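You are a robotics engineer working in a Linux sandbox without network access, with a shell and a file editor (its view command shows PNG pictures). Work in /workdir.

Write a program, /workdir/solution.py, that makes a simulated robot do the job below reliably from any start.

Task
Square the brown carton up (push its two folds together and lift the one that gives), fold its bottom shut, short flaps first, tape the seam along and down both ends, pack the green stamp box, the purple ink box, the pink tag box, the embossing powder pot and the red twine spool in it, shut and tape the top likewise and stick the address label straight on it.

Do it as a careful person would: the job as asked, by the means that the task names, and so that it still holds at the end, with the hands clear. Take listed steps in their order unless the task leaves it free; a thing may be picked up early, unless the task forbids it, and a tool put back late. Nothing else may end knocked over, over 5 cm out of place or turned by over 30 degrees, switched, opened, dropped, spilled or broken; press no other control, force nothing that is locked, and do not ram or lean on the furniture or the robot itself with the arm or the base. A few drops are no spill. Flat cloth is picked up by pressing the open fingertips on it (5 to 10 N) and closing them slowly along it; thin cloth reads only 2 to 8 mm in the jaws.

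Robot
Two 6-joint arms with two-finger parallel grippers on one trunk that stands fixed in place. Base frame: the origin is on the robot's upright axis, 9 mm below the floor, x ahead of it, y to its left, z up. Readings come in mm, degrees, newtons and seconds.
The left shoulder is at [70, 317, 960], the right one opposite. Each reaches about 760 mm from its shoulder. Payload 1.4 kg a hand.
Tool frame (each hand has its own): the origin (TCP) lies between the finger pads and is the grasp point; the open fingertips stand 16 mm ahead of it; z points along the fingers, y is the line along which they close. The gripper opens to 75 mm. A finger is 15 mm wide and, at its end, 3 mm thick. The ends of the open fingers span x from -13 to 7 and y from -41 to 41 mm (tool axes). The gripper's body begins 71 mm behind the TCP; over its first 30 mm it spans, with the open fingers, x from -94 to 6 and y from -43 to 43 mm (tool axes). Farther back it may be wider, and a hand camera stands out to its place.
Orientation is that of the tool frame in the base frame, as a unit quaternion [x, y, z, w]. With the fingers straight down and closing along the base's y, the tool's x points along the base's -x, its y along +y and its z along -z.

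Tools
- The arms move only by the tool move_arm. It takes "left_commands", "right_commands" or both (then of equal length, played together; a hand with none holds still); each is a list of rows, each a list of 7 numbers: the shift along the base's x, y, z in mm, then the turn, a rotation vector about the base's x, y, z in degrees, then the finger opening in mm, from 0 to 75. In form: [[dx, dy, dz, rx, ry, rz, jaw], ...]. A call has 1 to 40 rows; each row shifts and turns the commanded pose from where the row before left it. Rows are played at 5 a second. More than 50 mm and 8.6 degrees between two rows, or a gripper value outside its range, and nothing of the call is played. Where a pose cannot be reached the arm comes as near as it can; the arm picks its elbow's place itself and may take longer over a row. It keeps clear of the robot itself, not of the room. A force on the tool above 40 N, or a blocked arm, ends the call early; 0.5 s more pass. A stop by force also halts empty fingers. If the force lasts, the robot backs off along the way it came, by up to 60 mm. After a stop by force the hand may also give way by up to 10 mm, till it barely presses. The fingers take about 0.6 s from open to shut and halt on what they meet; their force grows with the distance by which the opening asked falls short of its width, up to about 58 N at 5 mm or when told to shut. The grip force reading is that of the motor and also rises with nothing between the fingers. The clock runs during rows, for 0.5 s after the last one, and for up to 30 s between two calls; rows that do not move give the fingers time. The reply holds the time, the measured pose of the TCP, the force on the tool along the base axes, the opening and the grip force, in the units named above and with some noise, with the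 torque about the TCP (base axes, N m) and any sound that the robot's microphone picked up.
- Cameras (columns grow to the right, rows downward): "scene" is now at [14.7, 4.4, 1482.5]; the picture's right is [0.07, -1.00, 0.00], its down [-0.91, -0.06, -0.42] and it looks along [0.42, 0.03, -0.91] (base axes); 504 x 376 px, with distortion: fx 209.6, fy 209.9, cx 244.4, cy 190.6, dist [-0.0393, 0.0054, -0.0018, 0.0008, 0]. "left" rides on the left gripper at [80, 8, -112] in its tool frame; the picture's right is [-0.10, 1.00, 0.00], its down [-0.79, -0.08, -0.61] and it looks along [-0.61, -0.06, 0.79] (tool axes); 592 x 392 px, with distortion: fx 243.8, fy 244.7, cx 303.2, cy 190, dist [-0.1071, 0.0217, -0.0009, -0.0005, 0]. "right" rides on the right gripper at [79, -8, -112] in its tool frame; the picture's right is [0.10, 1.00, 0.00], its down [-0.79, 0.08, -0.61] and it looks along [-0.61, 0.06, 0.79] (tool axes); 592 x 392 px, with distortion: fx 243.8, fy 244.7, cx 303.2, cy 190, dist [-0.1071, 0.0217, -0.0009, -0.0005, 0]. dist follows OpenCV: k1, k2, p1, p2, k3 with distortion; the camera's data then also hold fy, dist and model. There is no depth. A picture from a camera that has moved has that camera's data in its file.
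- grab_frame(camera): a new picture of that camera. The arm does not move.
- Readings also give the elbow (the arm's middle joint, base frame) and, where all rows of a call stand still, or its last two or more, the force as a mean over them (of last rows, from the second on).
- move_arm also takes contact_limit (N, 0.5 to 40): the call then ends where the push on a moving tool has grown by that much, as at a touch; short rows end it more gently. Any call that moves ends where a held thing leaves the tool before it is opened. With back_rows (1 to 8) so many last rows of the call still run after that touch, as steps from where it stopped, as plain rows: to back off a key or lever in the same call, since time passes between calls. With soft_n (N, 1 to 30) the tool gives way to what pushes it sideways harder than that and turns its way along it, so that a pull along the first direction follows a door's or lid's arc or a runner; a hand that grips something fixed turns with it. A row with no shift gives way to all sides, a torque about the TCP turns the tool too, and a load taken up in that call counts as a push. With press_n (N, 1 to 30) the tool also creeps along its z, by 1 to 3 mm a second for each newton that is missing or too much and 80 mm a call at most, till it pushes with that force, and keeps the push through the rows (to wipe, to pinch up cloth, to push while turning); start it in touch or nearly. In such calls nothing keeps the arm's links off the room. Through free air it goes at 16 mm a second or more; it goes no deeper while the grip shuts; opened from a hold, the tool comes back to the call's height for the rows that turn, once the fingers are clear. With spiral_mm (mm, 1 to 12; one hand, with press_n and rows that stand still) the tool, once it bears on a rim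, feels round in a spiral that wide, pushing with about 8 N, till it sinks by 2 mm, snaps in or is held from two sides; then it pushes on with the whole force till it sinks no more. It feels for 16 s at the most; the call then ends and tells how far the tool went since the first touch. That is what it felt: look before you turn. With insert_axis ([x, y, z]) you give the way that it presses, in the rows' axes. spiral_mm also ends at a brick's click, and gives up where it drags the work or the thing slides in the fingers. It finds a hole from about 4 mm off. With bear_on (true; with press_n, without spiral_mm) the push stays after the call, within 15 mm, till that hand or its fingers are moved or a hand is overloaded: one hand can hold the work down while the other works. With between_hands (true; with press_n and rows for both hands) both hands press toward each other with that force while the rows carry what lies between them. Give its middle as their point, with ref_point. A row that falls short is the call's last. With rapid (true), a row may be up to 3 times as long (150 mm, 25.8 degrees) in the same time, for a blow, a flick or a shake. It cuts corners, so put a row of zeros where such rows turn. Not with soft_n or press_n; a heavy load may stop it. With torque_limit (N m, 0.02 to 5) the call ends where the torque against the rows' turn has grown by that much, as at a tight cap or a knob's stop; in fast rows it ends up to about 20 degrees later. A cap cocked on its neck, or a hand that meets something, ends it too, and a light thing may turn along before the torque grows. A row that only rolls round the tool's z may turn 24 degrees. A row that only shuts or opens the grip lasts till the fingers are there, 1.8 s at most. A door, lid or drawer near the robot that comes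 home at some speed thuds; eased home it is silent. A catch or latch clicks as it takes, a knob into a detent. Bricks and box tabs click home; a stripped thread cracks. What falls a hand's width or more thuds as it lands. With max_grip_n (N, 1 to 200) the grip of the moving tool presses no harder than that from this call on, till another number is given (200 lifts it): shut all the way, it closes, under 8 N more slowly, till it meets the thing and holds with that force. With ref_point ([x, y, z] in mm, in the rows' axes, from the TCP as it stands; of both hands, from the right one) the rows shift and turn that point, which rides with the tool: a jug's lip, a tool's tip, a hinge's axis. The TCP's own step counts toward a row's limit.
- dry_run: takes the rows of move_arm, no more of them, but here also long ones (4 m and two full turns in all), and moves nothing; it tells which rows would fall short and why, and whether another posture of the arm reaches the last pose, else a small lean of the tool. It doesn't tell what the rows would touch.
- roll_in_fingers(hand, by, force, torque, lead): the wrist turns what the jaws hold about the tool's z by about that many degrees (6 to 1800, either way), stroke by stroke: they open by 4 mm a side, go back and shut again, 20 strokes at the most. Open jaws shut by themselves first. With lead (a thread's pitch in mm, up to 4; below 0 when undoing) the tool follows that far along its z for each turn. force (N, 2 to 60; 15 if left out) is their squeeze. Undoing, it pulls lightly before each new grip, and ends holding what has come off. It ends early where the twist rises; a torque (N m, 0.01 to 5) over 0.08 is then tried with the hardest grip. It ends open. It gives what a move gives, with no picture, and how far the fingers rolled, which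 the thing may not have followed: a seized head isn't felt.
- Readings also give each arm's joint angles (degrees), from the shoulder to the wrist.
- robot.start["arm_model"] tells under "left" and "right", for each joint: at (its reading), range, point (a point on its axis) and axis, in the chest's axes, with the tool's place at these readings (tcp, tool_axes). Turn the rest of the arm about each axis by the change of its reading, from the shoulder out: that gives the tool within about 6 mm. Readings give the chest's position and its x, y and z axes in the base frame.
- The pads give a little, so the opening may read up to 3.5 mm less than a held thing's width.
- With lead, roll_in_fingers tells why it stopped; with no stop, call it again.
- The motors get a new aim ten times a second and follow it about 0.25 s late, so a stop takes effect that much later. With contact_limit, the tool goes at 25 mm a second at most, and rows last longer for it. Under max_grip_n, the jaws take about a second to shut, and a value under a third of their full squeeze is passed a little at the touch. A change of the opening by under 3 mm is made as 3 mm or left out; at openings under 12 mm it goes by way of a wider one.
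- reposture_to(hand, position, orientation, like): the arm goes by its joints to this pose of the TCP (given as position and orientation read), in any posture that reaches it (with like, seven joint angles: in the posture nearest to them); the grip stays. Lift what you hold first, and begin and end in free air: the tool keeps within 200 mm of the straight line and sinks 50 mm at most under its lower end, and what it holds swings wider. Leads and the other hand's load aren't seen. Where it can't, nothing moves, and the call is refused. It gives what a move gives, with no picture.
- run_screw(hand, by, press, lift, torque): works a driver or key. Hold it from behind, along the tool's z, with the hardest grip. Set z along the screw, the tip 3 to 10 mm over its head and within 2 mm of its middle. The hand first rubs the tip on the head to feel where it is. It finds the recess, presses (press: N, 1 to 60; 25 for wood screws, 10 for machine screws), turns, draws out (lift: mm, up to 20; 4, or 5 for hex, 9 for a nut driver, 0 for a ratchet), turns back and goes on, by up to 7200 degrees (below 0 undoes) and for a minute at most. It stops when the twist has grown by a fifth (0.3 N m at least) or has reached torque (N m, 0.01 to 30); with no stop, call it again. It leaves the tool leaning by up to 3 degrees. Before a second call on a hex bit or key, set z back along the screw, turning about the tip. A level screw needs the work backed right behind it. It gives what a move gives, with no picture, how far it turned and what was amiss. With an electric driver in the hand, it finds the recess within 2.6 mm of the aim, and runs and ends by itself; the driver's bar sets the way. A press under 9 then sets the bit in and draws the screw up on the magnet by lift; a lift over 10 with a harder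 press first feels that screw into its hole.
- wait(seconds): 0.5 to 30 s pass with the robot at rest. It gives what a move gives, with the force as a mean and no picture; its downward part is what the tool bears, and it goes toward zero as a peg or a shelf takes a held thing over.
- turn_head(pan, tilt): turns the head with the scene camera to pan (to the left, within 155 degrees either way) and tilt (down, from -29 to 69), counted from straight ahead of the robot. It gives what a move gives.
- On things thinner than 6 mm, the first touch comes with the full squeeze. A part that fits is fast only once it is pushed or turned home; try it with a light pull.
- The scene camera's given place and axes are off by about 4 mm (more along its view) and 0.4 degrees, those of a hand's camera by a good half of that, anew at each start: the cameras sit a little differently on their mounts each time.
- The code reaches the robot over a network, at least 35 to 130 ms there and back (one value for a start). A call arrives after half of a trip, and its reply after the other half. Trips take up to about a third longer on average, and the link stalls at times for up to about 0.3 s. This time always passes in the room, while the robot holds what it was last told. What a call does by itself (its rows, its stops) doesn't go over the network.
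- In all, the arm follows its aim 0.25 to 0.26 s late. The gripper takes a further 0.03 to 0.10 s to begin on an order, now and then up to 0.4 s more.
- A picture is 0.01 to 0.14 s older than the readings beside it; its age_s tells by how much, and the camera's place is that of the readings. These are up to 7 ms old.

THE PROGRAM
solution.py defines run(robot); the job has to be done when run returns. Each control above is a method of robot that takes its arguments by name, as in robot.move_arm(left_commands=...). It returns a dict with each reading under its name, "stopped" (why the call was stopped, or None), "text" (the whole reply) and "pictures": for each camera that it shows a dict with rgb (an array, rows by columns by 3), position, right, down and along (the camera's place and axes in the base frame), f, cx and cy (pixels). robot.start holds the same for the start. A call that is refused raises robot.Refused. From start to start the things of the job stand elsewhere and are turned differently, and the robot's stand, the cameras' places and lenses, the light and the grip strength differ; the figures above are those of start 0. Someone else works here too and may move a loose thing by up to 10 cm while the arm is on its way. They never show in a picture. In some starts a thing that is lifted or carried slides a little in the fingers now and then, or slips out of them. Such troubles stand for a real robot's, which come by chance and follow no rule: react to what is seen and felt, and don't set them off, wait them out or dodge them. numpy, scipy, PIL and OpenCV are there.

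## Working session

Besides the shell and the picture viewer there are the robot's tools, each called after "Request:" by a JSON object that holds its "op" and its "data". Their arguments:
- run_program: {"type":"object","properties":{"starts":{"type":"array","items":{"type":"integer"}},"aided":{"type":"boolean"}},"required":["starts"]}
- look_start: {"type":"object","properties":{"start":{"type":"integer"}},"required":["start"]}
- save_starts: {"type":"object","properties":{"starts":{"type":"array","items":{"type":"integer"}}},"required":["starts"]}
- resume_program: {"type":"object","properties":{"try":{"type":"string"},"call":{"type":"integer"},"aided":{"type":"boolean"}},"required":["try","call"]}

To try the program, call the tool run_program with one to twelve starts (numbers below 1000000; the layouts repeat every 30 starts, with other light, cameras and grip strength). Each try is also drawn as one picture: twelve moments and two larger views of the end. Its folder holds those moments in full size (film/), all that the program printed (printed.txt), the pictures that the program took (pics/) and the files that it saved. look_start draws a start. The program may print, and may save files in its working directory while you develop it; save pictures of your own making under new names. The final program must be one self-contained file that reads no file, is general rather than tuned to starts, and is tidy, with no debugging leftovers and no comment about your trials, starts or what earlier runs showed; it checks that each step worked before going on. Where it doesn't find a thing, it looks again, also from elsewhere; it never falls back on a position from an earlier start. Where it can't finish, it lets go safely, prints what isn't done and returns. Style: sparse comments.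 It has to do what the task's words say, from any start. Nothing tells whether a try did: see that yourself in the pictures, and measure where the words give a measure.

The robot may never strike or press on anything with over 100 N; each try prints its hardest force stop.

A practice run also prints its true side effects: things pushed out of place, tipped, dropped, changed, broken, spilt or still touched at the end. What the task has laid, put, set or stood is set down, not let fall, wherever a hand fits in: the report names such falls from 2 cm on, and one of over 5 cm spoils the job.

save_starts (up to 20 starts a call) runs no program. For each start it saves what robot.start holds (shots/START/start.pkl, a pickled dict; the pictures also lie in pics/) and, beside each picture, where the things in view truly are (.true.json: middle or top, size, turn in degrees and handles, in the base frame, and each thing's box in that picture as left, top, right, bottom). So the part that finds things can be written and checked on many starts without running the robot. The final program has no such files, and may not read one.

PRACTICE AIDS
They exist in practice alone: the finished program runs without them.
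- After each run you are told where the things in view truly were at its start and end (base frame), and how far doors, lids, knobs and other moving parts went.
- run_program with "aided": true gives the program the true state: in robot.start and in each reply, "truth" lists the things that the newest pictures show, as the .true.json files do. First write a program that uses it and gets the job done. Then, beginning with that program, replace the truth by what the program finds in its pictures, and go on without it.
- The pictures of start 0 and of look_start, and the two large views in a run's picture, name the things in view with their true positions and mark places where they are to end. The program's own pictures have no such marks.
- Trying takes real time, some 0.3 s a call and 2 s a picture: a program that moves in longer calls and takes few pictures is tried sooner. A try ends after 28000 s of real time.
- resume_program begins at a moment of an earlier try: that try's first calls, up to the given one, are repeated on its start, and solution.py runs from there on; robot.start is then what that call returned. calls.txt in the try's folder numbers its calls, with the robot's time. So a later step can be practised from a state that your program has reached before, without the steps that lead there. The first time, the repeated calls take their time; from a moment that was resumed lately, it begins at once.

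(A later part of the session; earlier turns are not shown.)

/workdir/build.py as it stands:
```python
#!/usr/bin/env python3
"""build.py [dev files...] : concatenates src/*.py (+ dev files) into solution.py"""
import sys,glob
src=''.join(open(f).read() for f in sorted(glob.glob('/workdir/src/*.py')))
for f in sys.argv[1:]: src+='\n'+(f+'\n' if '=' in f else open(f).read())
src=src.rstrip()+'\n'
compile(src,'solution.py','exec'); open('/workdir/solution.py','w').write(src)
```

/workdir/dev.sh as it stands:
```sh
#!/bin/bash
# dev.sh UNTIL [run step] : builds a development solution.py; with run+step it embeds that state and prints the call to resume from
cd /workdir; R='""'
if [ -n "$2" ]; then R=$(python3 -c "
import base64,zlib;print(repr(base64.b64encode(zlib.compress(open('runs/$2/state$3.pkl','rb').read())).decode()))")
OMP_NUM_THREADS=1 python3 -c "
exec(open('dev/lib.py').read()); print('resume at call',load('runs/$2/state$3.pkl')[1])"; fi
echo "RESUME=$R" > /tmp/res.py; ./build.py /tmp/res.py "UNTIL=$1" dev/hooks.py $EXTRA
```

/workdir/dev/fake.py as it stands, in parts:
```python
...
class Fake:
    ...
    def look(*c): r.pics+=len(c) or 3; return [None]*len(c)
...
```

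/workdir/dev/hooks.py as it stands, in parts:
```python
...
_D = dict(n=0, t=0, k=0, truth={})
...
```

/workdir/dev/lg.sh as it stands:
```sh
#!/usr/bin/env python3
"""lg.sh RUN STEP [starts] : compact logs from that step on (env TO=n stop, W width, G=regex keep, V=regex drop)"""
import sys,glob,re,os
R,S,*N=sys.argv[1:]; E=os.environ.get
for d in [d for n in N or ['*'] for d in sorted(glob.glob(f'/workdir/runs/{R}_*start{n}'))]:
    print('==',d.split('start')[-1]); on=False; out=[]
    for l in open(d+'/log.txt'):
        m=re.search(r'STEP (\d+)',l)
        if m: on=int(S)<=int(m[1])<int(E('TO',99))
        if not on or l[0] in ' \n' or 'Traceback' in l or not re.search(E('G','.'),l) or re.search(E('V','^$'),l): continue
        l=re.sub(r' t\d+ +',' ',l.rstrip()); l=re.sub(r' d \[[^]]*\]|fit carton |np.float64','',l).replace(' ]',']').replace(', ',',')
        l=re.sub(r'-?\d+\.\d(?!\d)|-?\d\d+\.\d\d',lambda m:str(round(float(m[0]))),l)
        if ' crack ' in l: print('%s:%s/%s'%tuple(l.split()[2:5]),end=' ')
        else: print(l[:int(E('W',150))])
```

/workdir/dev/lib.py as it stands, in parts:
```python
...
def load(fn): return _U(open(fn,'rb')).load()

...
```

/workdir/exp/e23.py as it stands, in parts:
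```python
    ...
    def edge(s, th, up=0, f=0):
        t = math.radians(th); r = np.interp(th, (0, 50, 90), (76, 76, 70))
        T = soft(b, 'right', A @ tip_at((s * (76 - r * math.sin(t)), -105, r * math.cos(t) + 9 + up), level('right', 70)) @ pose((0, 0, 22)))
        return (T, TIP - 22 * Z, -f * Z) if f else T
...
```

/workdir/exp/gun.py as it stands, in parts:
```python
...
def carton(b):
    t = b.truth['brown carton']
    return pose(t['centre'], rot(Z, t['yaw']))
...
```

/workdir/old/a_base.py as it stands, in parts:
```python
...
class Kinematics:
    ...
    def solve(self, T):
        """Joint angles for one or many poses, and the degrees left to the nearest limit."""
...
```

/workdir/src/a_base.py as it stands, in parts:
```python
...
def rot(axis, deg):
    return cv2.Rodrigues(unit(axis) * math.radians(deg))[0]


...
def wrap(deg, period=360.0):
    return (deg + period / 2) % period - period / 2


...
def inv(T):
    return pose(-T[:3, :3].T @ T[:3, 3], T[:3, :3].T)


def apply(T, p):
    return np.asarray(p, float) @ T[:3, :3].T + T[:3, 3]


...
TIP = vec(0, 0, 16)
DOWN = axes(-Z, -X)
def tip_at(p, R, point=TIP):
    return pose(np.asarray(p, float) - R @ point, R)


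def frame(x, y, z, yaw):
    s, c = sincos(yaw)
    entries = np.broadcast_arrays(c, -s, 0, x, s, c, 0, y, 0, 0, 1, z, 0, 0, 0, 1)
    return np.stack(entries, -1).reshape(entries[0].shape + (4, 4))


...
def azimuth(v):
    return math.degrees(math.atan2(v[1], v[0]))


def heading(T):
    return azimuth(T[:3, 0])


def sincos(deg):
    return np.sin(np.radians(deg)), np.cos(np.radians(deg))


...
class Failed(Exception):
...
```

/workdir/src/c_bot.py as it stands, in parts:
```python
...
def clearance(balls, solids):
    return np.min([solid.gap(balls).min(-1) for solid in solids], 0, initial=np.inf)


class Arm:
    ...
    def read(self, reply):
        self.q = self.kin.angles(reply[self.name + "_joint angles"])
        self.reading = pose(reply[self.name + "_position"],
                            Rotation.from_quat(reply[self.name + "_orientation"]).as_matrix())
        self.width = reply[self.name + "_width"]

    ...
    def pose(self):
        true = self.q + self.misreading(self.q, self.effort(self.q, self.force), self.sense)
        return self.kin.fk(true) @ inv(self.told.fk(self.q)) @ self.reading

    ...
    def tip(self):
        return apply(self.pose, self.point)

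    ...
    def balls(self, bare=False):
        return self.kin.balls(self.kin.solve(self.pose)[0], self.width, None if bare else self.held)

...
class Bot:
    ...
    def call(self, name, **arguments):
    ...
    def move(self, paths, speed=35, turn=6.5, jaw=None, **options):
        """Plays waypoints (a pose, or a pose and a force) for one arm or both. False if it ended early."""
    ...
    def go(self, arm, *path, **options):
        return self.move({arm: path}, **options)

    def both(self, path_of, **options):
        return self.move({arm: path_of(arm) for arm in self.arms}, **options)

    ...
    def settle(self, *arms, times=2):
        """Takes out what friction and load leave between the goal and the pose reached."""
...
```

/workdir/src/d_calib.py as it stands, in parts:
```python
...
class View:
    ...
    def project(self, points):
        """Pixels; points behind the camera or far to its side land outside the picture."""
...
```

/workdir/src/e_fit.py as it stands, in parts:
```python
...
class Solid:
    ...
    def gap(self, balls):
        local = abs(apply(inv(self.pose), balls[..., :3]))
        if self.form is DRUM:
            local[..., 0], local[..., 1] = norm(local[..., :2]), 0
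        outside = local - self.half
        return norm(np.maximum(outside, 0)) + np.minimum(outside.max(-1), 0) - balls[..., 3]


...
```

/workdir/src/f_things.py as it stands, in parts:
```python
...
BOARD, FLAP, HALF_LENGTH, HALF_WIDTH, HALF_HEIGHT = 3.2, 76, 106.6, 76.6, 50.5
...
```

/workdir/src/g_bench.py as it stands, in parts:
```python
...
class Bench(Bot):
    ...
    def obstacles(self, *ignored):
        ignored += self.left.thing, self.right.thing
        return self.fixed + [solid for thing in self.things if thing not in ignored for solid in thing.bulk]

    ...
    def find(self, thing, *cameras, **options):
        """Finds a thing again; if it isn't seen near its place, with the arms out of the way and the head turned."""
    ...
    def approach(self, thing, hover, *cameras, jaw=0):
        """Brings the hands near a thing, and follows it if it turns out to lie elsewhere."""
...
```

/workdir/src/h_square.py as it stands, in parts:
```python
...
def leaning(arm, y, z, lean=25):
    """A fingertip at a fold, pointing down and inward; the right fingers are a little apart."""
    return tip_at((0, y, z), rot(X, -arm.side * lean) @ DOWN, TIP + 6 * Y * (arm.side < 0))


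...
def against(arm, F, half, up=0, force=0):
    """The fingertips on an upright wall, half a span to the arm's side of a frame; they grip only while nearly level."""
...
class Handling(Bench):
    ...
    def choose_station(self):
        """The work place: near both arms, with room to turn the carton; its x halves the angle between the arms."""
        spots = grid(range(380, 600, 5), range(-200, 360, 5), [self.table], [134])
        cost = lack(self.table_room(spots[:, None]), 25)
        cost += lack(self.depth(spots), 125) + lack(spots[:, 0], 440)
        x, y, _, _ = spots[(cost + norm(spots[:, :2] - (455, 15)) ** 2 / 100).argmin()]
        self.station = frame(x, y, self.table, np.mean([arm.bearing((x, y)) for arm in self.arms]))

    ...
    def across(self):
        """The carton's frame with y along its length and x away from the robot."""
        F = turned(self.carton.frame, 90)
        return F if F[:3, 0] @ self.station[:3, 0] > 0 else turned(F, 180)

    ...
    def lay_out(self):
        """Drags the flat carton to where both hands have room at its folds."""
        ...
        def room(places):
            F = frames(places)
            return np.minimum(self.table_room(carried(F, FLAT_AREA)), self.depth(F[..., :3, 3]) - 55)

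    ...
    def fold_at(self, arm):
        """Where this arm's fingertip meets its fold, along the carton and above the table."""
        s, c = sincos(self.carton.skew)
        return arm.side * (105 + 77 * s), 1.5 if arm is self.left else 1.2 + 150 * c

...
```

```bash
cd /workdir && cat > dev/t30.py <<'E'
exec(open('/workdir/dev/lib.py').read())
log=snap=lambda *a:None
job,_,_=load('runs/056_start48/state4.pkl')
c=job.carton; c.values[:]=451,-68,742,-55,0,90,84,89,90
print(job.station[:3,3],heading(job.station),job.edge[:3,3],heading(job.edge))
for half in (HALF_LENGTH+BOARD,HALF_WIDTH+BOARD):
  for a in (-55,-45,-30,0,30,45,55):
    F=frame(451,-68,c.rim-24,heading(job.station)+a); c.values[3]=heading(F)+90*(half>100)
    s='%d %d '%(half,a)
    for arm in job.arms:
      for out,up in ((0,0),(32,25)):
        T=against(arm,F,half+out,up)[0]; q,m=arm.kin.solve(T)
        s+=' | dip%d az%d off%d m%d own%d back%d cart%d'%(np.degrees(np.arcsin(-T[2,2])),azimuth(T[:3,2]),wrap(azimuth(T[:3,2])-azimuth(-arm.side*F[:3,1])),m,arm.room(q,jaw=0),job.fixed[2].gap(arm.kin.balls(q,0)).min(),clearance(arm.kin.balls(q,0),c.bulk))
    print(s)
E
OMP_NUM_THREADS=1 python3 dev/t30.py; cat src/a_base.py | sed -n 1,123p | grep -A7 -E "^def (blend|tip_at|turned|frame|grid|wrap)"
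```

```text
[455.  -85.  742.8] -8.331316187624044 [198.    0.  742.8] -11.0
109 -55  | dip13 az-104 off48 m-38 own134 back23 cart-36 | dip12 az-103 off49 m-57 own124 back31 cart-18 | dip13 az45 off18 m7 own45 back253 cart1 | dip13 az45 off18 m2 own47 back283 cart33
109 -45  | dip13 az-99 off44 m-4 own156 back11 cart-3 | dip13 az-97 off45 m-20 own146 back20 cart11 | dip13 az47 off10 m11 own54 back237 cart1 | dip13 az46 off10 m6 own54 back264 cart33
109 -30  | dip12 az-91 off37 m14 own198 back70 cart0 | dip13 az-89 off38 m13 own188 back62 cart32 | dip13 az50 off0 m19 own74 back208 cart1 | dip13 az49 off-2 m15 own71 back230 cart33
109 0  | dip13 az-76 off22 m25 own174 back158 cart0 | dip13 az-74 off23 m23 own182 back167 cart33 | dip13 az60 off-21 m22 own131 back137 cart0 | dip13 az58 off-23 m19 own134 back144 cart33
109 30  | dip13 az-65 off2 m29 own102 back229 cart1 | dip13 az-64 off3 m31 own101 back253 cart33 | dip13 az75 off-36 m13 own184 back35 cart0 | dip13 az73 off-38 m12 own172 back24 cart32
109 45  | dip13 az-62 off-8 m21 own74 back257 cart1 | dip13 az-61 off-8 m22 own73 back287 cart33 | dip13 az83 off-43 m11 own159 back-24 cart0 | dip13 az81 off-45 m11 own141 back-40 cart32
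109 55  | dip13 az-59 off-16 m17 own59 back273 cart1 | dip13 az-59 off-16 m18 own60 back305 cart33 | dip13 az88 off-47 m3 own121 back-57 cart0 | dip13 az87 off-49 m-15 own101 back-53 cart14
79 -55  | dip13 az-106 off47 m-23 own139 back22 cart-25 | dip13 az-104 off48 m-41 own128 back30 cart-11 | dip13 az45 off18 m11 own61 back231 cart1 | dip13 az45 off18 m8 own61 back260 cart33
79 -45  | dip13 az-100 off42 m8 own175 back24 cart0 | dip13 az-99 off44 m-7 own151 back19 cart25 | dip13 az47 off11 m15 own73 back216 cart1 | dip13 az47 off10 m11 own69 back243 cart33
79 -30  | dip13 az-92 off35 m15 own202 back83 cart0 | dip13 az-91 off37 m14 own193 back74 cart32 | dip13 az52 off0 m23 own91 back192 cart1 | dip13 az50 off0 m19 own86 back214 cart33
79 0  | dip13 az-77 off20 m27 own172 back154 cart0 | dip13 az-76 off22 m25 own181 back163 cart33 | dip13 az62 off-19 m25 own138 back135 cart0 | dip13 az60 off-21 m22 own140 back143 cart33
79 30  | dip13 az-67 off1 m31 own114 back211 cart1 | dip13 az-65 off2 m35 own112 back235 cart33 | dip13 az76 off-34 m14 own186 back50 cart0 | dip13 az75 off-36 m13 own177 back39 cart32
79 45  | dip13 az-62 off-9 m24 own91 back235 cart1 | dip13 az-62 off-8 m28 own87 back264 cart33 | dip13 az84 off-41 m11 own167 back-4 cart0 | dip13 az83 off-43 m11 own151 back-20 cart32
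79 55  | dip12 az-59 off-16 m21 own78 back248 cart1 | dip13 az-59 off-16 m24 own74 back280 cart33 | dip13 az90 off-46 m10 own138 back-35 cart0 | dip13 az88 off-47 m-1 own105 back-53 cart31
def wrap(deg, period=360.0):
    return (deg + period / 2) % period - period / 2


def pose(p=(0, 0, 0), R=None):
    T = np.eye(4)
    T[:3, 3] = p
    if R is not None:
--
def tip_at(p, R, point=TIP):
    return pose(np.asarray(p, float) - R @ point, R)


def frame(x, y, z, yaw):
    s, c = sincos(yaw)
    entries = np.broadcast_arrays(c, -s, 0, x, s, c, 0, y, 0, 0, 1, z, 0, 0, 0, 1)
    return np.stack(entries, -1).reshape(entries[0].shape + (4, 4))


def turned(T, deg):
    return T @ pose(R=rot(Z, deg))


def azimuth(v):
    return math.degrees(math.atan2(v[1], v[0]))


--
def blend(A, B, s, point=TIP):
    R = from_rotvec(s * turn_between(A, B)) @ A[:3, :3]
    return tip_at((1 - s) * apply(A, point) + s * apply(B, point), R, point)


def norm(v):
    return np.linalg.norm(v, axis=-1)
```

```bash
cd /workdir
cat > /tmp/x1.py <<'E'
def _square(self):
    self.choose_station(); self.carton.skew=88; self.lay_out()
    left,right=self.arms; ims=[]
    def ang():
        v=self.look(); return v,[t['now'] for n,t in _D['truth'].items() if 'left wall' in n][0]
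    for ll,lj,rl,rj in (25,0,25,13),(35,0,25,13),(42,0,25,13),(35,0,35,8),(35,0,35,11),(42,0,40,7):
        lean={left:ll,right:rl}; jaw={left:lj,right:rj}; error={}
        def at(arm, out, up, squeeze=0, down=0):
            y, z = self.fold_at(arm); F = self.across()
            if arm is right: z=(3+rj)*sincos(rl)[0]
            T=tip_at((0,y+arm.side*out,z+up+error.get(arm,0)),rot(X,-arm.side*lean[arm])@DOWN,TIP+jaw[arm]/2*Y)
            return F@T, -squeeze * arm.side * F[:3, 1] - down * Z
        room=[int(arm.room(arm.kin.solve(at(arm,8,0)[0])[0],self.obstacles(self.carton),jaw=jaw[arm])) for arm in self.arms]
        log('TRY',ll,lj,rl,rj,room)
        if min(room)<-2: continue
        self.approach(self.carton, lambda: {arm: at(arm, 12, 55)[0] for arm in self.arms})
        right.jaw=rj
        def rep(s):
            F=self.across()
            log('  ',s,*[x for arm in self.arms for x in (apply(inv(F)@arm.pose,TIP-arm.side*(3+arm.width/2)*Y),round(math.degrees(math.acos(-arm.pose[2,2]))),arm.width)])
        self.both(lambda arm: [at(arm, 8, 10)] * 2, speed=15)
        self.settle(left, right, times=1)
        self.both(lambda arm: [at(arm, 8, 0, 0, 2.5)] * 2, speed=5)
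        error = {arm: arm.tip[2] - apply(arm.goal, TIP)[2] for arm in self.arms}; rep('down')
        self.both(lambda arm: [at(arm, 0, 0, squeeze, 2.5) for squeeze in (1, 3, 5, 7)], speed=4); rep('touch')
        for squeeze in 7,10,13,16,19:
            self.move({left: [at(left, 0, 0, squeeze, 2.5 - squeeze / 16)], right: [at(right, 0, 22, squeeze, squeeze / 16 - 0.5)]}, 5)
            if squeeze==19: self.call('wait',seconds=10)
            if squeeze in(7,19) or right.tip[2]>self.table+50:
                v,a=ang(); rep((squeeze,a))
                if a>3: break
        ims.append(np.vstack([cv2.resize(cv2.getRectSubPix(w.rgb,(60,60),tuple(map(float,w.project(w.arm.tip)))),None,fx=5,fy=5,interpolation=cv2.INTER_CUBIC) for w in v[1:]]))
        cv2.imwrite('tips.jpg',np.hstack(ims)[...,::-1])
        self.both(lambda arm: [(arm.goal, arm.force / 4), at(arm, 2, 2), at(arm, 8, 2), at(arm, 8, 40)], speed=8)
        if a>3:
            self.find(self.carton); F=self.across()
            self.go(left,F@leaning(left,170,60),F@leaning(left,30,60),F@leaning(left,30,14),(F@leaning(left,30,10),-5*Z),F@leaning(left,30,60),speed=12)
            a=ang()[1]; log('  flattened',a)
            if a>2.3: break
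        self.find(self.carton)
    raise Failed('x')
Handling.square=_square
E
EXTRA=/tmp/x1.py ./dev.sh 1 056_start52 1
```

```text
resume at call 59
```

Request:
{"op": "resume_program", "data": {"try": "056_start52", "call": 59, "aided": true}}

```text
start 52: the program ran to its end; ended at 240 s after 153 calls; force stops 0; side effects: none; picture: runs/058_start52/film.png
truly, at the start (base frame, mm): brown carton middle [427.0, 162.0, 743.0], turned -1.0 degrees; green stamp box middle [511.0, 445.0, 763.0], turned -84.0 degrees; brown carton inside top [426.0, 117.0, 820.0], turned -1.0 degrees; purple ink box middle [423.0, 436.0, 761.0], turned -84.0 degrees; pink tag box middle [334.0, 427.0, 759.0], turned -84.0 degrees; embossing powder pot middle [477.0, 360.0, 767.0], turned -84.0 degrees; red twine spool middle [383.0, 350.0, 768.0], turned -84.0 degrees; address label middle [491.0, -367.0, 817.0], turned -91.0 degrees; brown carton left bottom flap middle [396.0, 78.0, 750.0], turned to 0.0 degrees (shut 90.0, open 0.0); brown carton front bottom flap middle [426.0, 73.0, 743.0], turned to 0.0 degrees (shut 90.0, open 0.0); brown carton left wall middle [397.0, 162.0, 750.0], turned to 2.0 degrees (shut 90.0, open 0.0); brown carton left top flap middle [398.0, 247.0, 750.0], turned to 0.0 degrees (shut 90.0, open 0.0); brown carton front top flap middle [428.0, 251.0, 743.0], turned to 0.0 degrees (shut 90.0, open 0.0); order goods board middle [423.0, 400.0, 747.0], turned -84.0 degrees; brown carton back bottom flap middle [576.0, 71.0, 752.0], turned to 0.0 degrees (shut 90.0, open 0.0); red tape gun middle [515.0, -185.0, 771.0], turned 6.0 degrees
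truly, at the end (base frame, mm): green stamp box middle [511.0, 445.0, 763.0], turned -84.0 degrees; brown carton inside top [401.0, 177.0, 820.0], turned -100.0 degrees; purple ink box middle [423.0, 436.0, 761.0], turned -84.0 degrees; pink tag box middle [334.0, 427.0, 759.0], turned -84.0 degrees; embossing powder pot middle [474.0, 365.0, 767.0], turned -79.0 degrees; red twine spool middle [383.0, 350.0, 768.0], turned -84.0 degrees; address label middle [491.0, -367.0, 817.0], turned -91.0 degrees; brown carton left wall middle [451.0, 199.0, 750.0], turned to 2.0 degrees (shut 90.0, open 0.0); brown carton right wall middle [413.0, -8.0, 746.0], turned to 2.0 degrees (shut 90.0, open 0.0); brown carton front top flap middle [533.0, 154.0, 743.0], turned to 0.1 degrees (shut 90.0, open 0.0); brown carton front bottom flap middle [358.0, 185.0, 743.0], turned to 0.2 degrees (shut 90.0, open 0.0); brown carton back wall middle [419.0, 22.0, 752.0], turned to 178.0 degrees (shut 90.0, open 0.0); brown carton left top flap middle [534.0, 184.0, 750.0], turned to 0.2 degrees (shut 90.0, open 0.0); brown carton left bottom flap middle [367.0, 214.0, 750.0], turned to 0.0 degrees (shut 90.0, open 0.0); brown carton right bottom flap middle [330.0, 7.0, 746.0], turned to -0.1 degrees (shut 90.0, open 0.0); brown carton back top flap middle [506.0, 6.0, 752.0], turned to 0.0 degrees (shut 90.0, open 0.0)
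truly, parts that move: brown carton left bottom flap turns from 90 (shut) to 0 (open) degrees: 0 at the start, 0 to 0 on the way, 0 at the end; brown carton front bottom flap turns from 90 (shut) to 0 (open) degrees: 0 at the start, 0 to 0.2 on the way, 0.2 at the end; brown carton left wall turns from 90 (shut) to 0 (open) degrees: 2 at the start, 2 to 12.8 on the way, 2 at the end; brown carton left top flap turns from 90 (shut) to 0 (open) degrees: 0 at the start, 0 to 0.4 on the way, 0.2 at the end; brown carton front top flap turns from 90 (shut) to 0 (open) degrees: 0 at the start, 0 to 0.1 on the way, 0.1 at the end; brown carton back bottom flap turns from 90 (shut) to 0 (open) degrees: 0 at the start, 0 to 0.5 on the way, 0.5 at the end; brown carton back wall turns from 90 (shut) to 0 (open) degrees: 178 at the start, 167.2 to 178 on the way, 178 at the end; brown carton back top flap turns from 90 (shut) to 0 (open) degrees: 0 at the start, 0 to 0 on the way, 0 at the end
FAILED 1 212 Failed('x')
```

```bash
cd /workdir && grep -v "fit carton" runs/058_start52/log.txt | cut -d' ' -f3- | cut -c1-150 | head -36; TO=2 G="crack|!!" dev/lg.sh 056 1 52 | cut -c1-900
```

```text
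STEP 1 square the carton up
TRY 25 0 25 13 [14, 14]
   down [-0.1 186.4 1.4] 25 0.00 [-2.4 -189.8 6.4] 24 13.00
   touch [0.1 174.4 1.4] 26 0.00 [-0.3 -182.8 6.1] 24 12.40
   (7, 2.0) [-0.2 174.4 1 ] 26 0.00 [-1.2 -182.4 24.2] 24 12.40
   (19, 10.5) [-0.9 176.5 0 ] 25 0.00 [-1.6 -181.8 27 ] 24 11.30
  flattened 2.00
TRY 35 0 25 13 [4, 17]
   down [1.2 189.3 3 ] 35 0.00 [-1.1 -189.7 6 ] 25 13.00
   touch [2.3 176 2.4] 35 0.00 [0.7 -181 5.2] 24 12.40
   (7, 2.0) [2.2 176 2.3] 35 0.00 [-0.2 -180.1 25.6] 24 12.40
   (19, 12.1) [2.3 177.7 1.2] 34 0.00 [-0.2 -178.3 30.8] 25 11.30
  flattened 2.00
TRY 42 0 25 13 [-2, 16]
   down [0.7 187.4 10.1] 42 0.00 [-2.2 -190.4 5 ] 24 13.00
   touch [-3.1 151.7 14.2] 47 0.00 [5.8 -152.2 16 ] 30 13.00
   (7, 2.0) [-4.4 149.7 12.1] 47 0.00 [6.8 -147.3 43.3] 32 13.00
   (13, 2.0) [-7.6 122.7 27.3] 52 0.00 [8.8 -121.9 61.6] 38 13.00
   (16, 2.0) [-8.4 110.8 34.7] 55 0.00 [8 -109.8 70.9] 41 13.00
   (19, 2.0) [-9.4 97.7 42.3] 58 0.00 [6.5 -98.7 80 ] 44 13.00
TRY 35 0 35 8 [0, 11]
   down [1.5 188.9 3.3] 35 0.00 [-3.7 -189.7 5.9] 34 7.80
   touch [2.4 179.4 2.5] 35 0.00 [-0.5 -176.2 6.1] 35 7.60
   (7, 2.0) [2.6 179.5 2.5] 35 0.00 [-0.1 -175.4 27.2] 35 7.60
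   (19, 12.8) [2 180.8 1.5] 34 0.00 [-1.8 -173.3 32.8] 36 6.80
  flattened 2.00
TRY 35 0 35 11 [-3, 11]
TRY 42 0 40 7 [-11, 2]
FAILED Traceback (most recent call last):
File "solution.py", line 2018, in run
  log('STEP', i, words); step()
                         ~~~~^^
File "solution.py", line 2063, in _square
  raise Failed('x')


== 52
7:3.52/4.57 10:18/4.76 13:20/4.35 16:21/4.49 19:22/4.86 22:22/5.48 25:23/5.87 28:24/6.48 7:2.91/2.92 10:22/3.11 13:23/3.80 16:23/4.02 19:23/4.38 22:25/3.43 25:26/4.13 28:27/4.41 7:3.94/5.11 10:23/5.38 13:24/5.56 16:25/5.00 19:28/5.02 22:28/5.28 25:28/5.90 28:30/6.21 7:2.76/3.55 10:21/3.84 13:23/3.95 16:24/3.49 19:24/4.28 22:24/4.62 25:24/5.01 28:25/5.70 7:3.79/1.32 10:24/1.84 13:24/2.53 16:25/2.97 19:25/3.75 22:26/3.04 25:27/3.40 28:30/3.03 7:4.28/5.44 10:21/6.08 13:23/6.79 16:23/6.74 19:25/5.79 22:25/6.73 25:26/7.67 28:26/7.44 7:3.77/3.41 10:22/3.88 13:23/4.11 16:24/3.87 19:25/4.38 22:25/4.62 25:26/5.34 28:28/5.30 7:4.33/2.60 10:25/3.32 13:25/3.39 16:27/2.14 19:28/2.79 22:29/2.91 25:30/3.47 28:31/3.37 
```

View /workdir/runs/058_start52/tips.jpg

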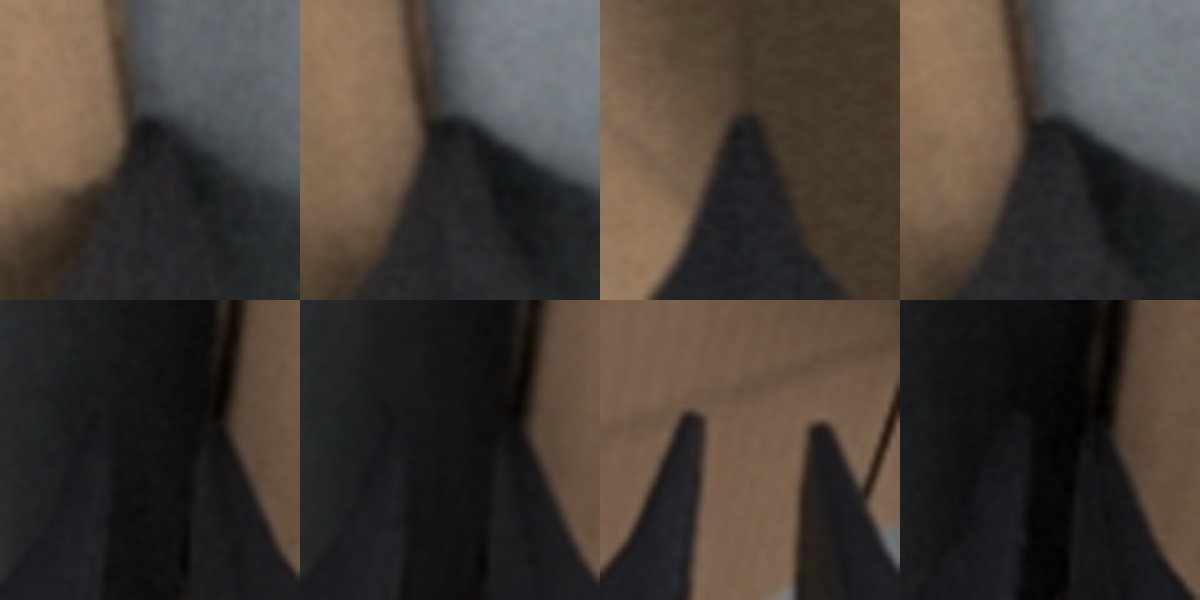

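```bash
cd /workdir
python3 - <<'E'
s=open('/tmp/x1.py').read()
s=s.replace("(25,0,25,13),(35,0,25,13),(42,0,25,13),(35,0,35,8),(35,0,35,11),(42,0,40,7)","(25,0,25,13),(32,0,25,13),(32,0,32,9),(25,0,25,9),(25,0,25,17),(25,0,18,20),(18,0,25,13),(18,0,18,20)")
s=s.replace("for squeeze in 7,10,13,16,19:","for squeeze in 7,10,13,16,19,22,22.1:").replace("if squeeze==19: self","if squeeze==22.1: self")
s=s.replace("if squeeze in(7,19) or right.tip[2]>self.table+50:","if 1:").replace("v,a=ang(); rep((squeeze,a))","v,a=ang(); log('  sq',squeeze,a)").replace("; rep('down')","")
open('/tmp/x1.py','w').write(s)
E
EXTRA=/tmp/x1.py ./dev.sh 1 056_start52 1
```

```text
resume at call 59
```

Request:
{"op": "resume_program", "data": {"try": "056_start52", "call": 59, "aided": true}}

```text
start 52: the program ran to its end; ended at 295 s after 290 calls; force stops 0; side effects: none; picture: runs/059_start52/film.png
truly, at the start (base frame, mm): brown carton middle [427.0, 162.0, 743.0], turned -1.0 degrees; green stamp box middle [511.0, 445.0, 763.0], turned -84.0 degrees; brown carton inside top [426.0, 117.0, 820.0], turned -1.0 degrees; purple ink box middle [423.0, 436.0, 761.0], turned -84.0 degrees; pink tag box middle [334.0, 427.0, 759.0], turned -84.0 degrees; embossing powder pot middle [477.0, 360.0, 767.0], turned -84.0 degrees; red twine spool middle [383.0, 350.0, 768.0], turned -84.0 degrees; address label middle [491.0, -367.0, 817.0], turned -91.0 degrees; brown carton left bottom flap middle [396.0, 78.0, 750.0], turned to 0.0 degrees (shut 90.0, open 0.0); brown carton front bottom flap middle [426.0, 73.0, 743.0], turned to 0.0 degrees (shut 90.0, open 0.0); brown carton left wall middle [397.0, 162.0, 750.0], turned to 2.0 degrees (shut 90.0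, open 0.0); brown carton left top flap middle [398.0, 247.0, 750.0], turned to 0.0 degrees (shut 90.0, open 0.0); brown carton front top flap middle [428.0, 251.0, 743.0], turned to 0.0 degrees (shut 90.0, open 0.0); order goods board middle [423.0, 400.0, 747.0], turned -84.0 degrees; brown carton back bottom flap middle [576.0, 71.0, 752.0], turned to 0.0 degrees (shut 90.0, open 0.0); red tape gun middle [515.0, -185.0, 771.0], turned 6.0 degrees
truly, at the end (base frame, mm): green stamp box middle [511.0, 445.0, 763.0], turned -84.0 degrees; brown carton inside top [392.0, 169.0, 820.0], turned -100.0 degrees; pink tag box middle [334.0, 427.0, 759.0], turned -84.0 degrees; embossing powder pot middle [477.0, 360.0, 767.0], turned -84.0 degrees; red twine spool middle [383.0, 350.0, 768.0], turned -84.0 degrees; address label middle [491.0, -367.0, 817.0], turned -91.0 degrees; brown carton left wall middle [441.0, 191.0, 750.0], turned to 2.0 degrees (shut 90.0, open 0.0); brown carton right wall middle [404.0, -16.0, 746.0], turned to 2.0 degrees (shut 90.0, open 0.0); brown carton front bottom flap middle [348.0, 177.0, 743.0], turned to 0.1 degrees (shut 90.0, open 0.0); brown carton front top flap middle [523.0, 146.0, 744.0], turned to 0.3 degrees (shut 90.0, open 0.0); brown carton back wall middle [409.0, 14.0, 752.0], turned to 178.0 degrees (shut 90.0, open 0.0); brown carton left bottom flap middle [358.0, 206.0, 750.0], turned to 0.0 degrees (shut 90.0, open 0.0); brown carton left top flap middle [525.0, 176.0, 750.0], turned to 0.1 degrees (shut 90.0, open 0.0); brown carton right bottom flap middle [320.0, -1.0, 746.0], turned to -0.1 degrees (shut 90.0, open 0.0); brown carton right top flap middle [488.0, -31.0, 746.0], turned to -0.0 degrees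 (shut 90.0, open 0.0); brown carton back bottom flap middle [322.0, 30.0, 752.0], turned to 0.5 degrees (shut 90.0, open 0.0)
truly, parts that move: brown carton left bottom flap turns from 90 (shut) to 0 (open) degrees: 0 at the start, 0 to 0 on the way, 0 at the end; brown carton front bottom flap turns from 90 (shut) to 0 (open) degrees: 0 at the start, 0 to 0.1 on the way, 0.1 at the end; brown carton left wall turns from 90 (shut) to 0 (open) degrees: 2 at the start, 2 to 11.5 on the way, 2 at the end; brown carton left top flap turns from 90 (shut) to 0 (open) degrees: 0 at the start, 0 to 0.4 on the way, 0.1 at the end; brown carton front top flap turns from 90 (shut) to 0 (open) degrees: 0 at the start, 0 to 0.3 on the way, 0.3 at the end; brown carton back bottom flap turns from 90 (shut) to 0 (open) degrees: 0 at the start, 0 to 0.5 on the way, 0.5 at the end; brown carton back wall turns from 90 (shut) to 0 (open) degrees: 178 at the start, 168.5 to 178 on the way, 178 at the end; brown carton back top flap turns from 90 (shut) to 0 (open) degrees: 0 at the start, 0 to 0.1 on the way, 0.1 at the end
FAILED 1 349 Failed('x')
```

```bash
cd /workdir && grep -v "fit carton" runs/059_start52/log.txt | cut -d' ' -f3- | awk '/TRY/{printf "\n%s ",$0} /sq/{printf "%s:%s ",$2,$3} /touch/{printf "%s ",$0}' | cut -c1-230
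```

```text
1:square 
TRY 25 0 25 13 [15, 14]    touch [-0.3 179 1.1] 25 0.00 [0.3 -178.5 6.1] 24 12.70 7:2.00 10:2.90 13:10.60 
TRY 32 0 25 13 [6, 15]    touch [2.3 180 1.9] 32 0.00 [0.8 -176.9 5.9] 25 12.40 7:2.00 10:2.00 13:9.20 
TRY 32 0 32 9 [5, 12]    touch [-0.5 178 1.9] 32 0.00 [-0.1 -178.9 7.2] 32 9.50 7:2.00 10:2.00 13:2.30 16:11.50 
TRY 25 0 25 9 [15, 20]    touch [0.2 178.9 1 ] 25 0.00 [0.7 -178.3 5.5] 25 9.20 7:2.00 10:2.50 13:10.10 
TRY 25 0 25 17 [15, 18]    touch [1.1 174.5 1.1] 26 0.00 [-0.7 -182.4 8.1] 24 16.50 7:2.00 10:2.00 13:2.00 16:10.10 
TRY 25 0 18 20 [17, 22]    touch [1.2 178.1 0.6] 25 0.00 [0.6 -179 6.6] 18 19.40 7:2.00 10:2.00 13:10.40 
TRY 18 0 25 13 [26, 19]    touch [-1.2 185.3 0.2] 17 0.00 [1.5 -172.4 8.2] 26 12.40 7:2.00 10:2.00 13:9.10 
TRY 18 0 18 20 [22, 26]    touch [-1.1 176.1 0 ] 18 0.00 [1.6 -181.5 5.6] 17 19.20 7:2.00 10:2.00 13:2.00 16:10.50 "solution.py",:line 
```

```bash
cd /workdir
cat dev/ed.py; cat dev/fake_patch.py | cut -c1-250; sed -n '/^class Thing/,$p' src/e_fit.py; sed -n '/def gap/,/return/p' src/e_fit.py
```

```text
class Ed:
    def __init__(s,p):
        import glob; s.p=glob.glob('/workdir/src/'+p+'*')[0] if '/' not in p else '/workdir/'+p; s.s=open(s.p).read()
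    def rep(s,a,b):
        assert a in s.s,a
        s.s=s.s.replace(a,b); open(s.p,'w').write(s.s); return s
    def span(s,a,b,new):
        i=s.s.index(a); j=s.s.index(b,i+1) if b else len(s.s)
        s.s=s.s[:i]+new+s.s[j:]; open(s.p,'w').write(s.s); return s
EXPECTED=[('r gun','lift_gun'),('r gun','put_gun'),('l box','pick'),('l pot','pick'),('l spool','pick'),('l tray','pick'),('r feeder','take_label'),('l turn','bend'),('l turn','crack'),('turn','take_label'),('turn','tape_top'),('turn','splay'),('turn
def patch(job,r):
    d=job.drag
    def drag(p): INFO.append('drag%d,%d,%d'%(*(p[-1]-p[0])[:2,3],heading(p[-1])-heading(p[0]))); d(p)
    job.drag=drag
    f=job.crack
    def crack(j): F=job.flatF=job.across(); INFO.append('flat%d,%d,%d s%d'%(*F[:2,3],heading(F),job.slide_at(F))); f(j); return 14
    job.crack=crack
Thing.score=1
_roll=Handling.roll
def roll(s,*a): _roll(s,*a); INFO.append('ahead%d'%norm((s.planned-s.station)[:2,3]))
Handling.roll=roll
Bench.gauge=lambda s,*a,**k: bool(s.look() or 1)
taped=lambda *a: True
_grip=Bot.grip
def grip(s,arm,jaw,**k):
    s.robot.hw[arm.name]=0 if jaw else s.plan[3] if arm.side>0 else 21 if norm(arm.tip-s.gun.values[:3])<60 else 0
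    return _grip(s,arm,jaw,**k)
Bot.grip=grip
def log(*a):
    if a[0]=='  place': INFO.append('place%d:%d,%d,%d'%(a[1],*a[2][[0,1,3]]))
    if a[0]=='  plan': INFO.append('%s%d:%d,%d'%(a[1][:3],a[2],a[3][1],a[4][1]))
    if a[0]=='  shift gun': INFO.append(str(a))
    if a[0]=='  TROUBLE': INFO.append(repr(a[1]))
class Thing:
    """Something whose place is kept as values (x, y, z, yaw and more) and found again in pictures."""

    def __init__(self, name, parts, values, step, period=180, need=0.4):
        self.name, self.parts, self.values = name, parts, vec(*values)
        self.step, self.period, self.need = step, period, need
        self.spread = vec(10, 10, 2, 6 if period else 0)

    def shape(self, values):
        return self.parts(frame(*values[:4]))

    @property
    def frame(self):
        return frame(*self.values[:4])

    @property
    def solids(self):
        return self.shape(self.values)

    bulk = solids

    @cached_property
    def corners(self):
        return np.vstack([solid.corners for solid in self.parts(np.eye(4))])

    def moved(self, x, y, yaw):
        return self.values + np.pad([x, y, 0, yaw], (0, len(self.values) - 4))

    def contrast(self, view, solids, shifts):
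        """For each shift, how much more the solids' colours show just inside their silhouette than just outside."""
        outline, shares = Outline(view, solids), []
        for colour in {solid.colour for solid in solids} - {None}:
            own = np.flatnonzero(np.array([solid.colour == colour for solid in solids])[outline.owner] & ~outline.inner)
            own = own[::1 + len(own) // 60]
            if len(own):
                image = np.where(view.clear, view.colours[colour], np.float32(np.nan))
                inside, outside = (lookup(image, view.project(shifts[:, None] + outline.points[own] + d * outline.outward[own]))
                                   for d in (-0.7 * self.step, 0.7 * self.step))
                shares.append(np.nan_to_num(inside * (1 - 0.7 * outside), nan=min(self.need - 0.05, 0.25)).mean(1))
        return np.prod(shares, 0) ** (1 / max(len(shares), 1))

    def candidates(self, views, reach, turn):
        steps = self.step * np.arange(-(reach // self.step), reach // self.step + 1)
        shifts = grid(steps, steps, [0])
        radius = max(norm(solid.corners[:, :2] - self.values[:2]).max() for solid in self.solids)
        turn = min(turn, self.period / 2)
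        yaws = np.linspace(-turn, turn, 1 + 2 * math.ceil(turn * radius / (90 * self.step)))
        scores = np.array([sum(self.contrast(view, self.shape(self.moved(0, 0, yaw)), shifts) for view in views) for yaw in yaws])
        yield self.values
        for _ in range(3):
            i, j = np.unravel_index(scores.argmax(), scores.shape)
            yield self.moved(*shifts[j, :2], yaws[i])
            scores[max(i - 1, 0):i + 2, norm(shifts - shifts[j]) < 1.5 * self.step] = -1

    def fit(self, views, reach=110, turn=40):
        """Looks for it near where it was; False, and nothing changed, if the pictures don't show it."""
        fits = [refine(views, self.shape, guess, self.spread, self.step / 2) for guess in self.candidates(views, reach, turn)]
        self.score, best = max((agreement(views, self.shape(values)), i) for i, values in enumerate(fits))
        if self.score > self.need:
            self.values = fits[best]
        return self.score > self.need


    def gap(self, balls):
        local = abs(apply(inv(self.pose), balls[..., :3]))
        if self.form is DRUM:
            local[..., 0], local[..., 1] = norm(local[..., :2]), 0
        outside = local - self.half
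        return norm(np.maximum(outside, 0)) + np.minimum(outside.max(-1), 0) - balls[..., 3]
```

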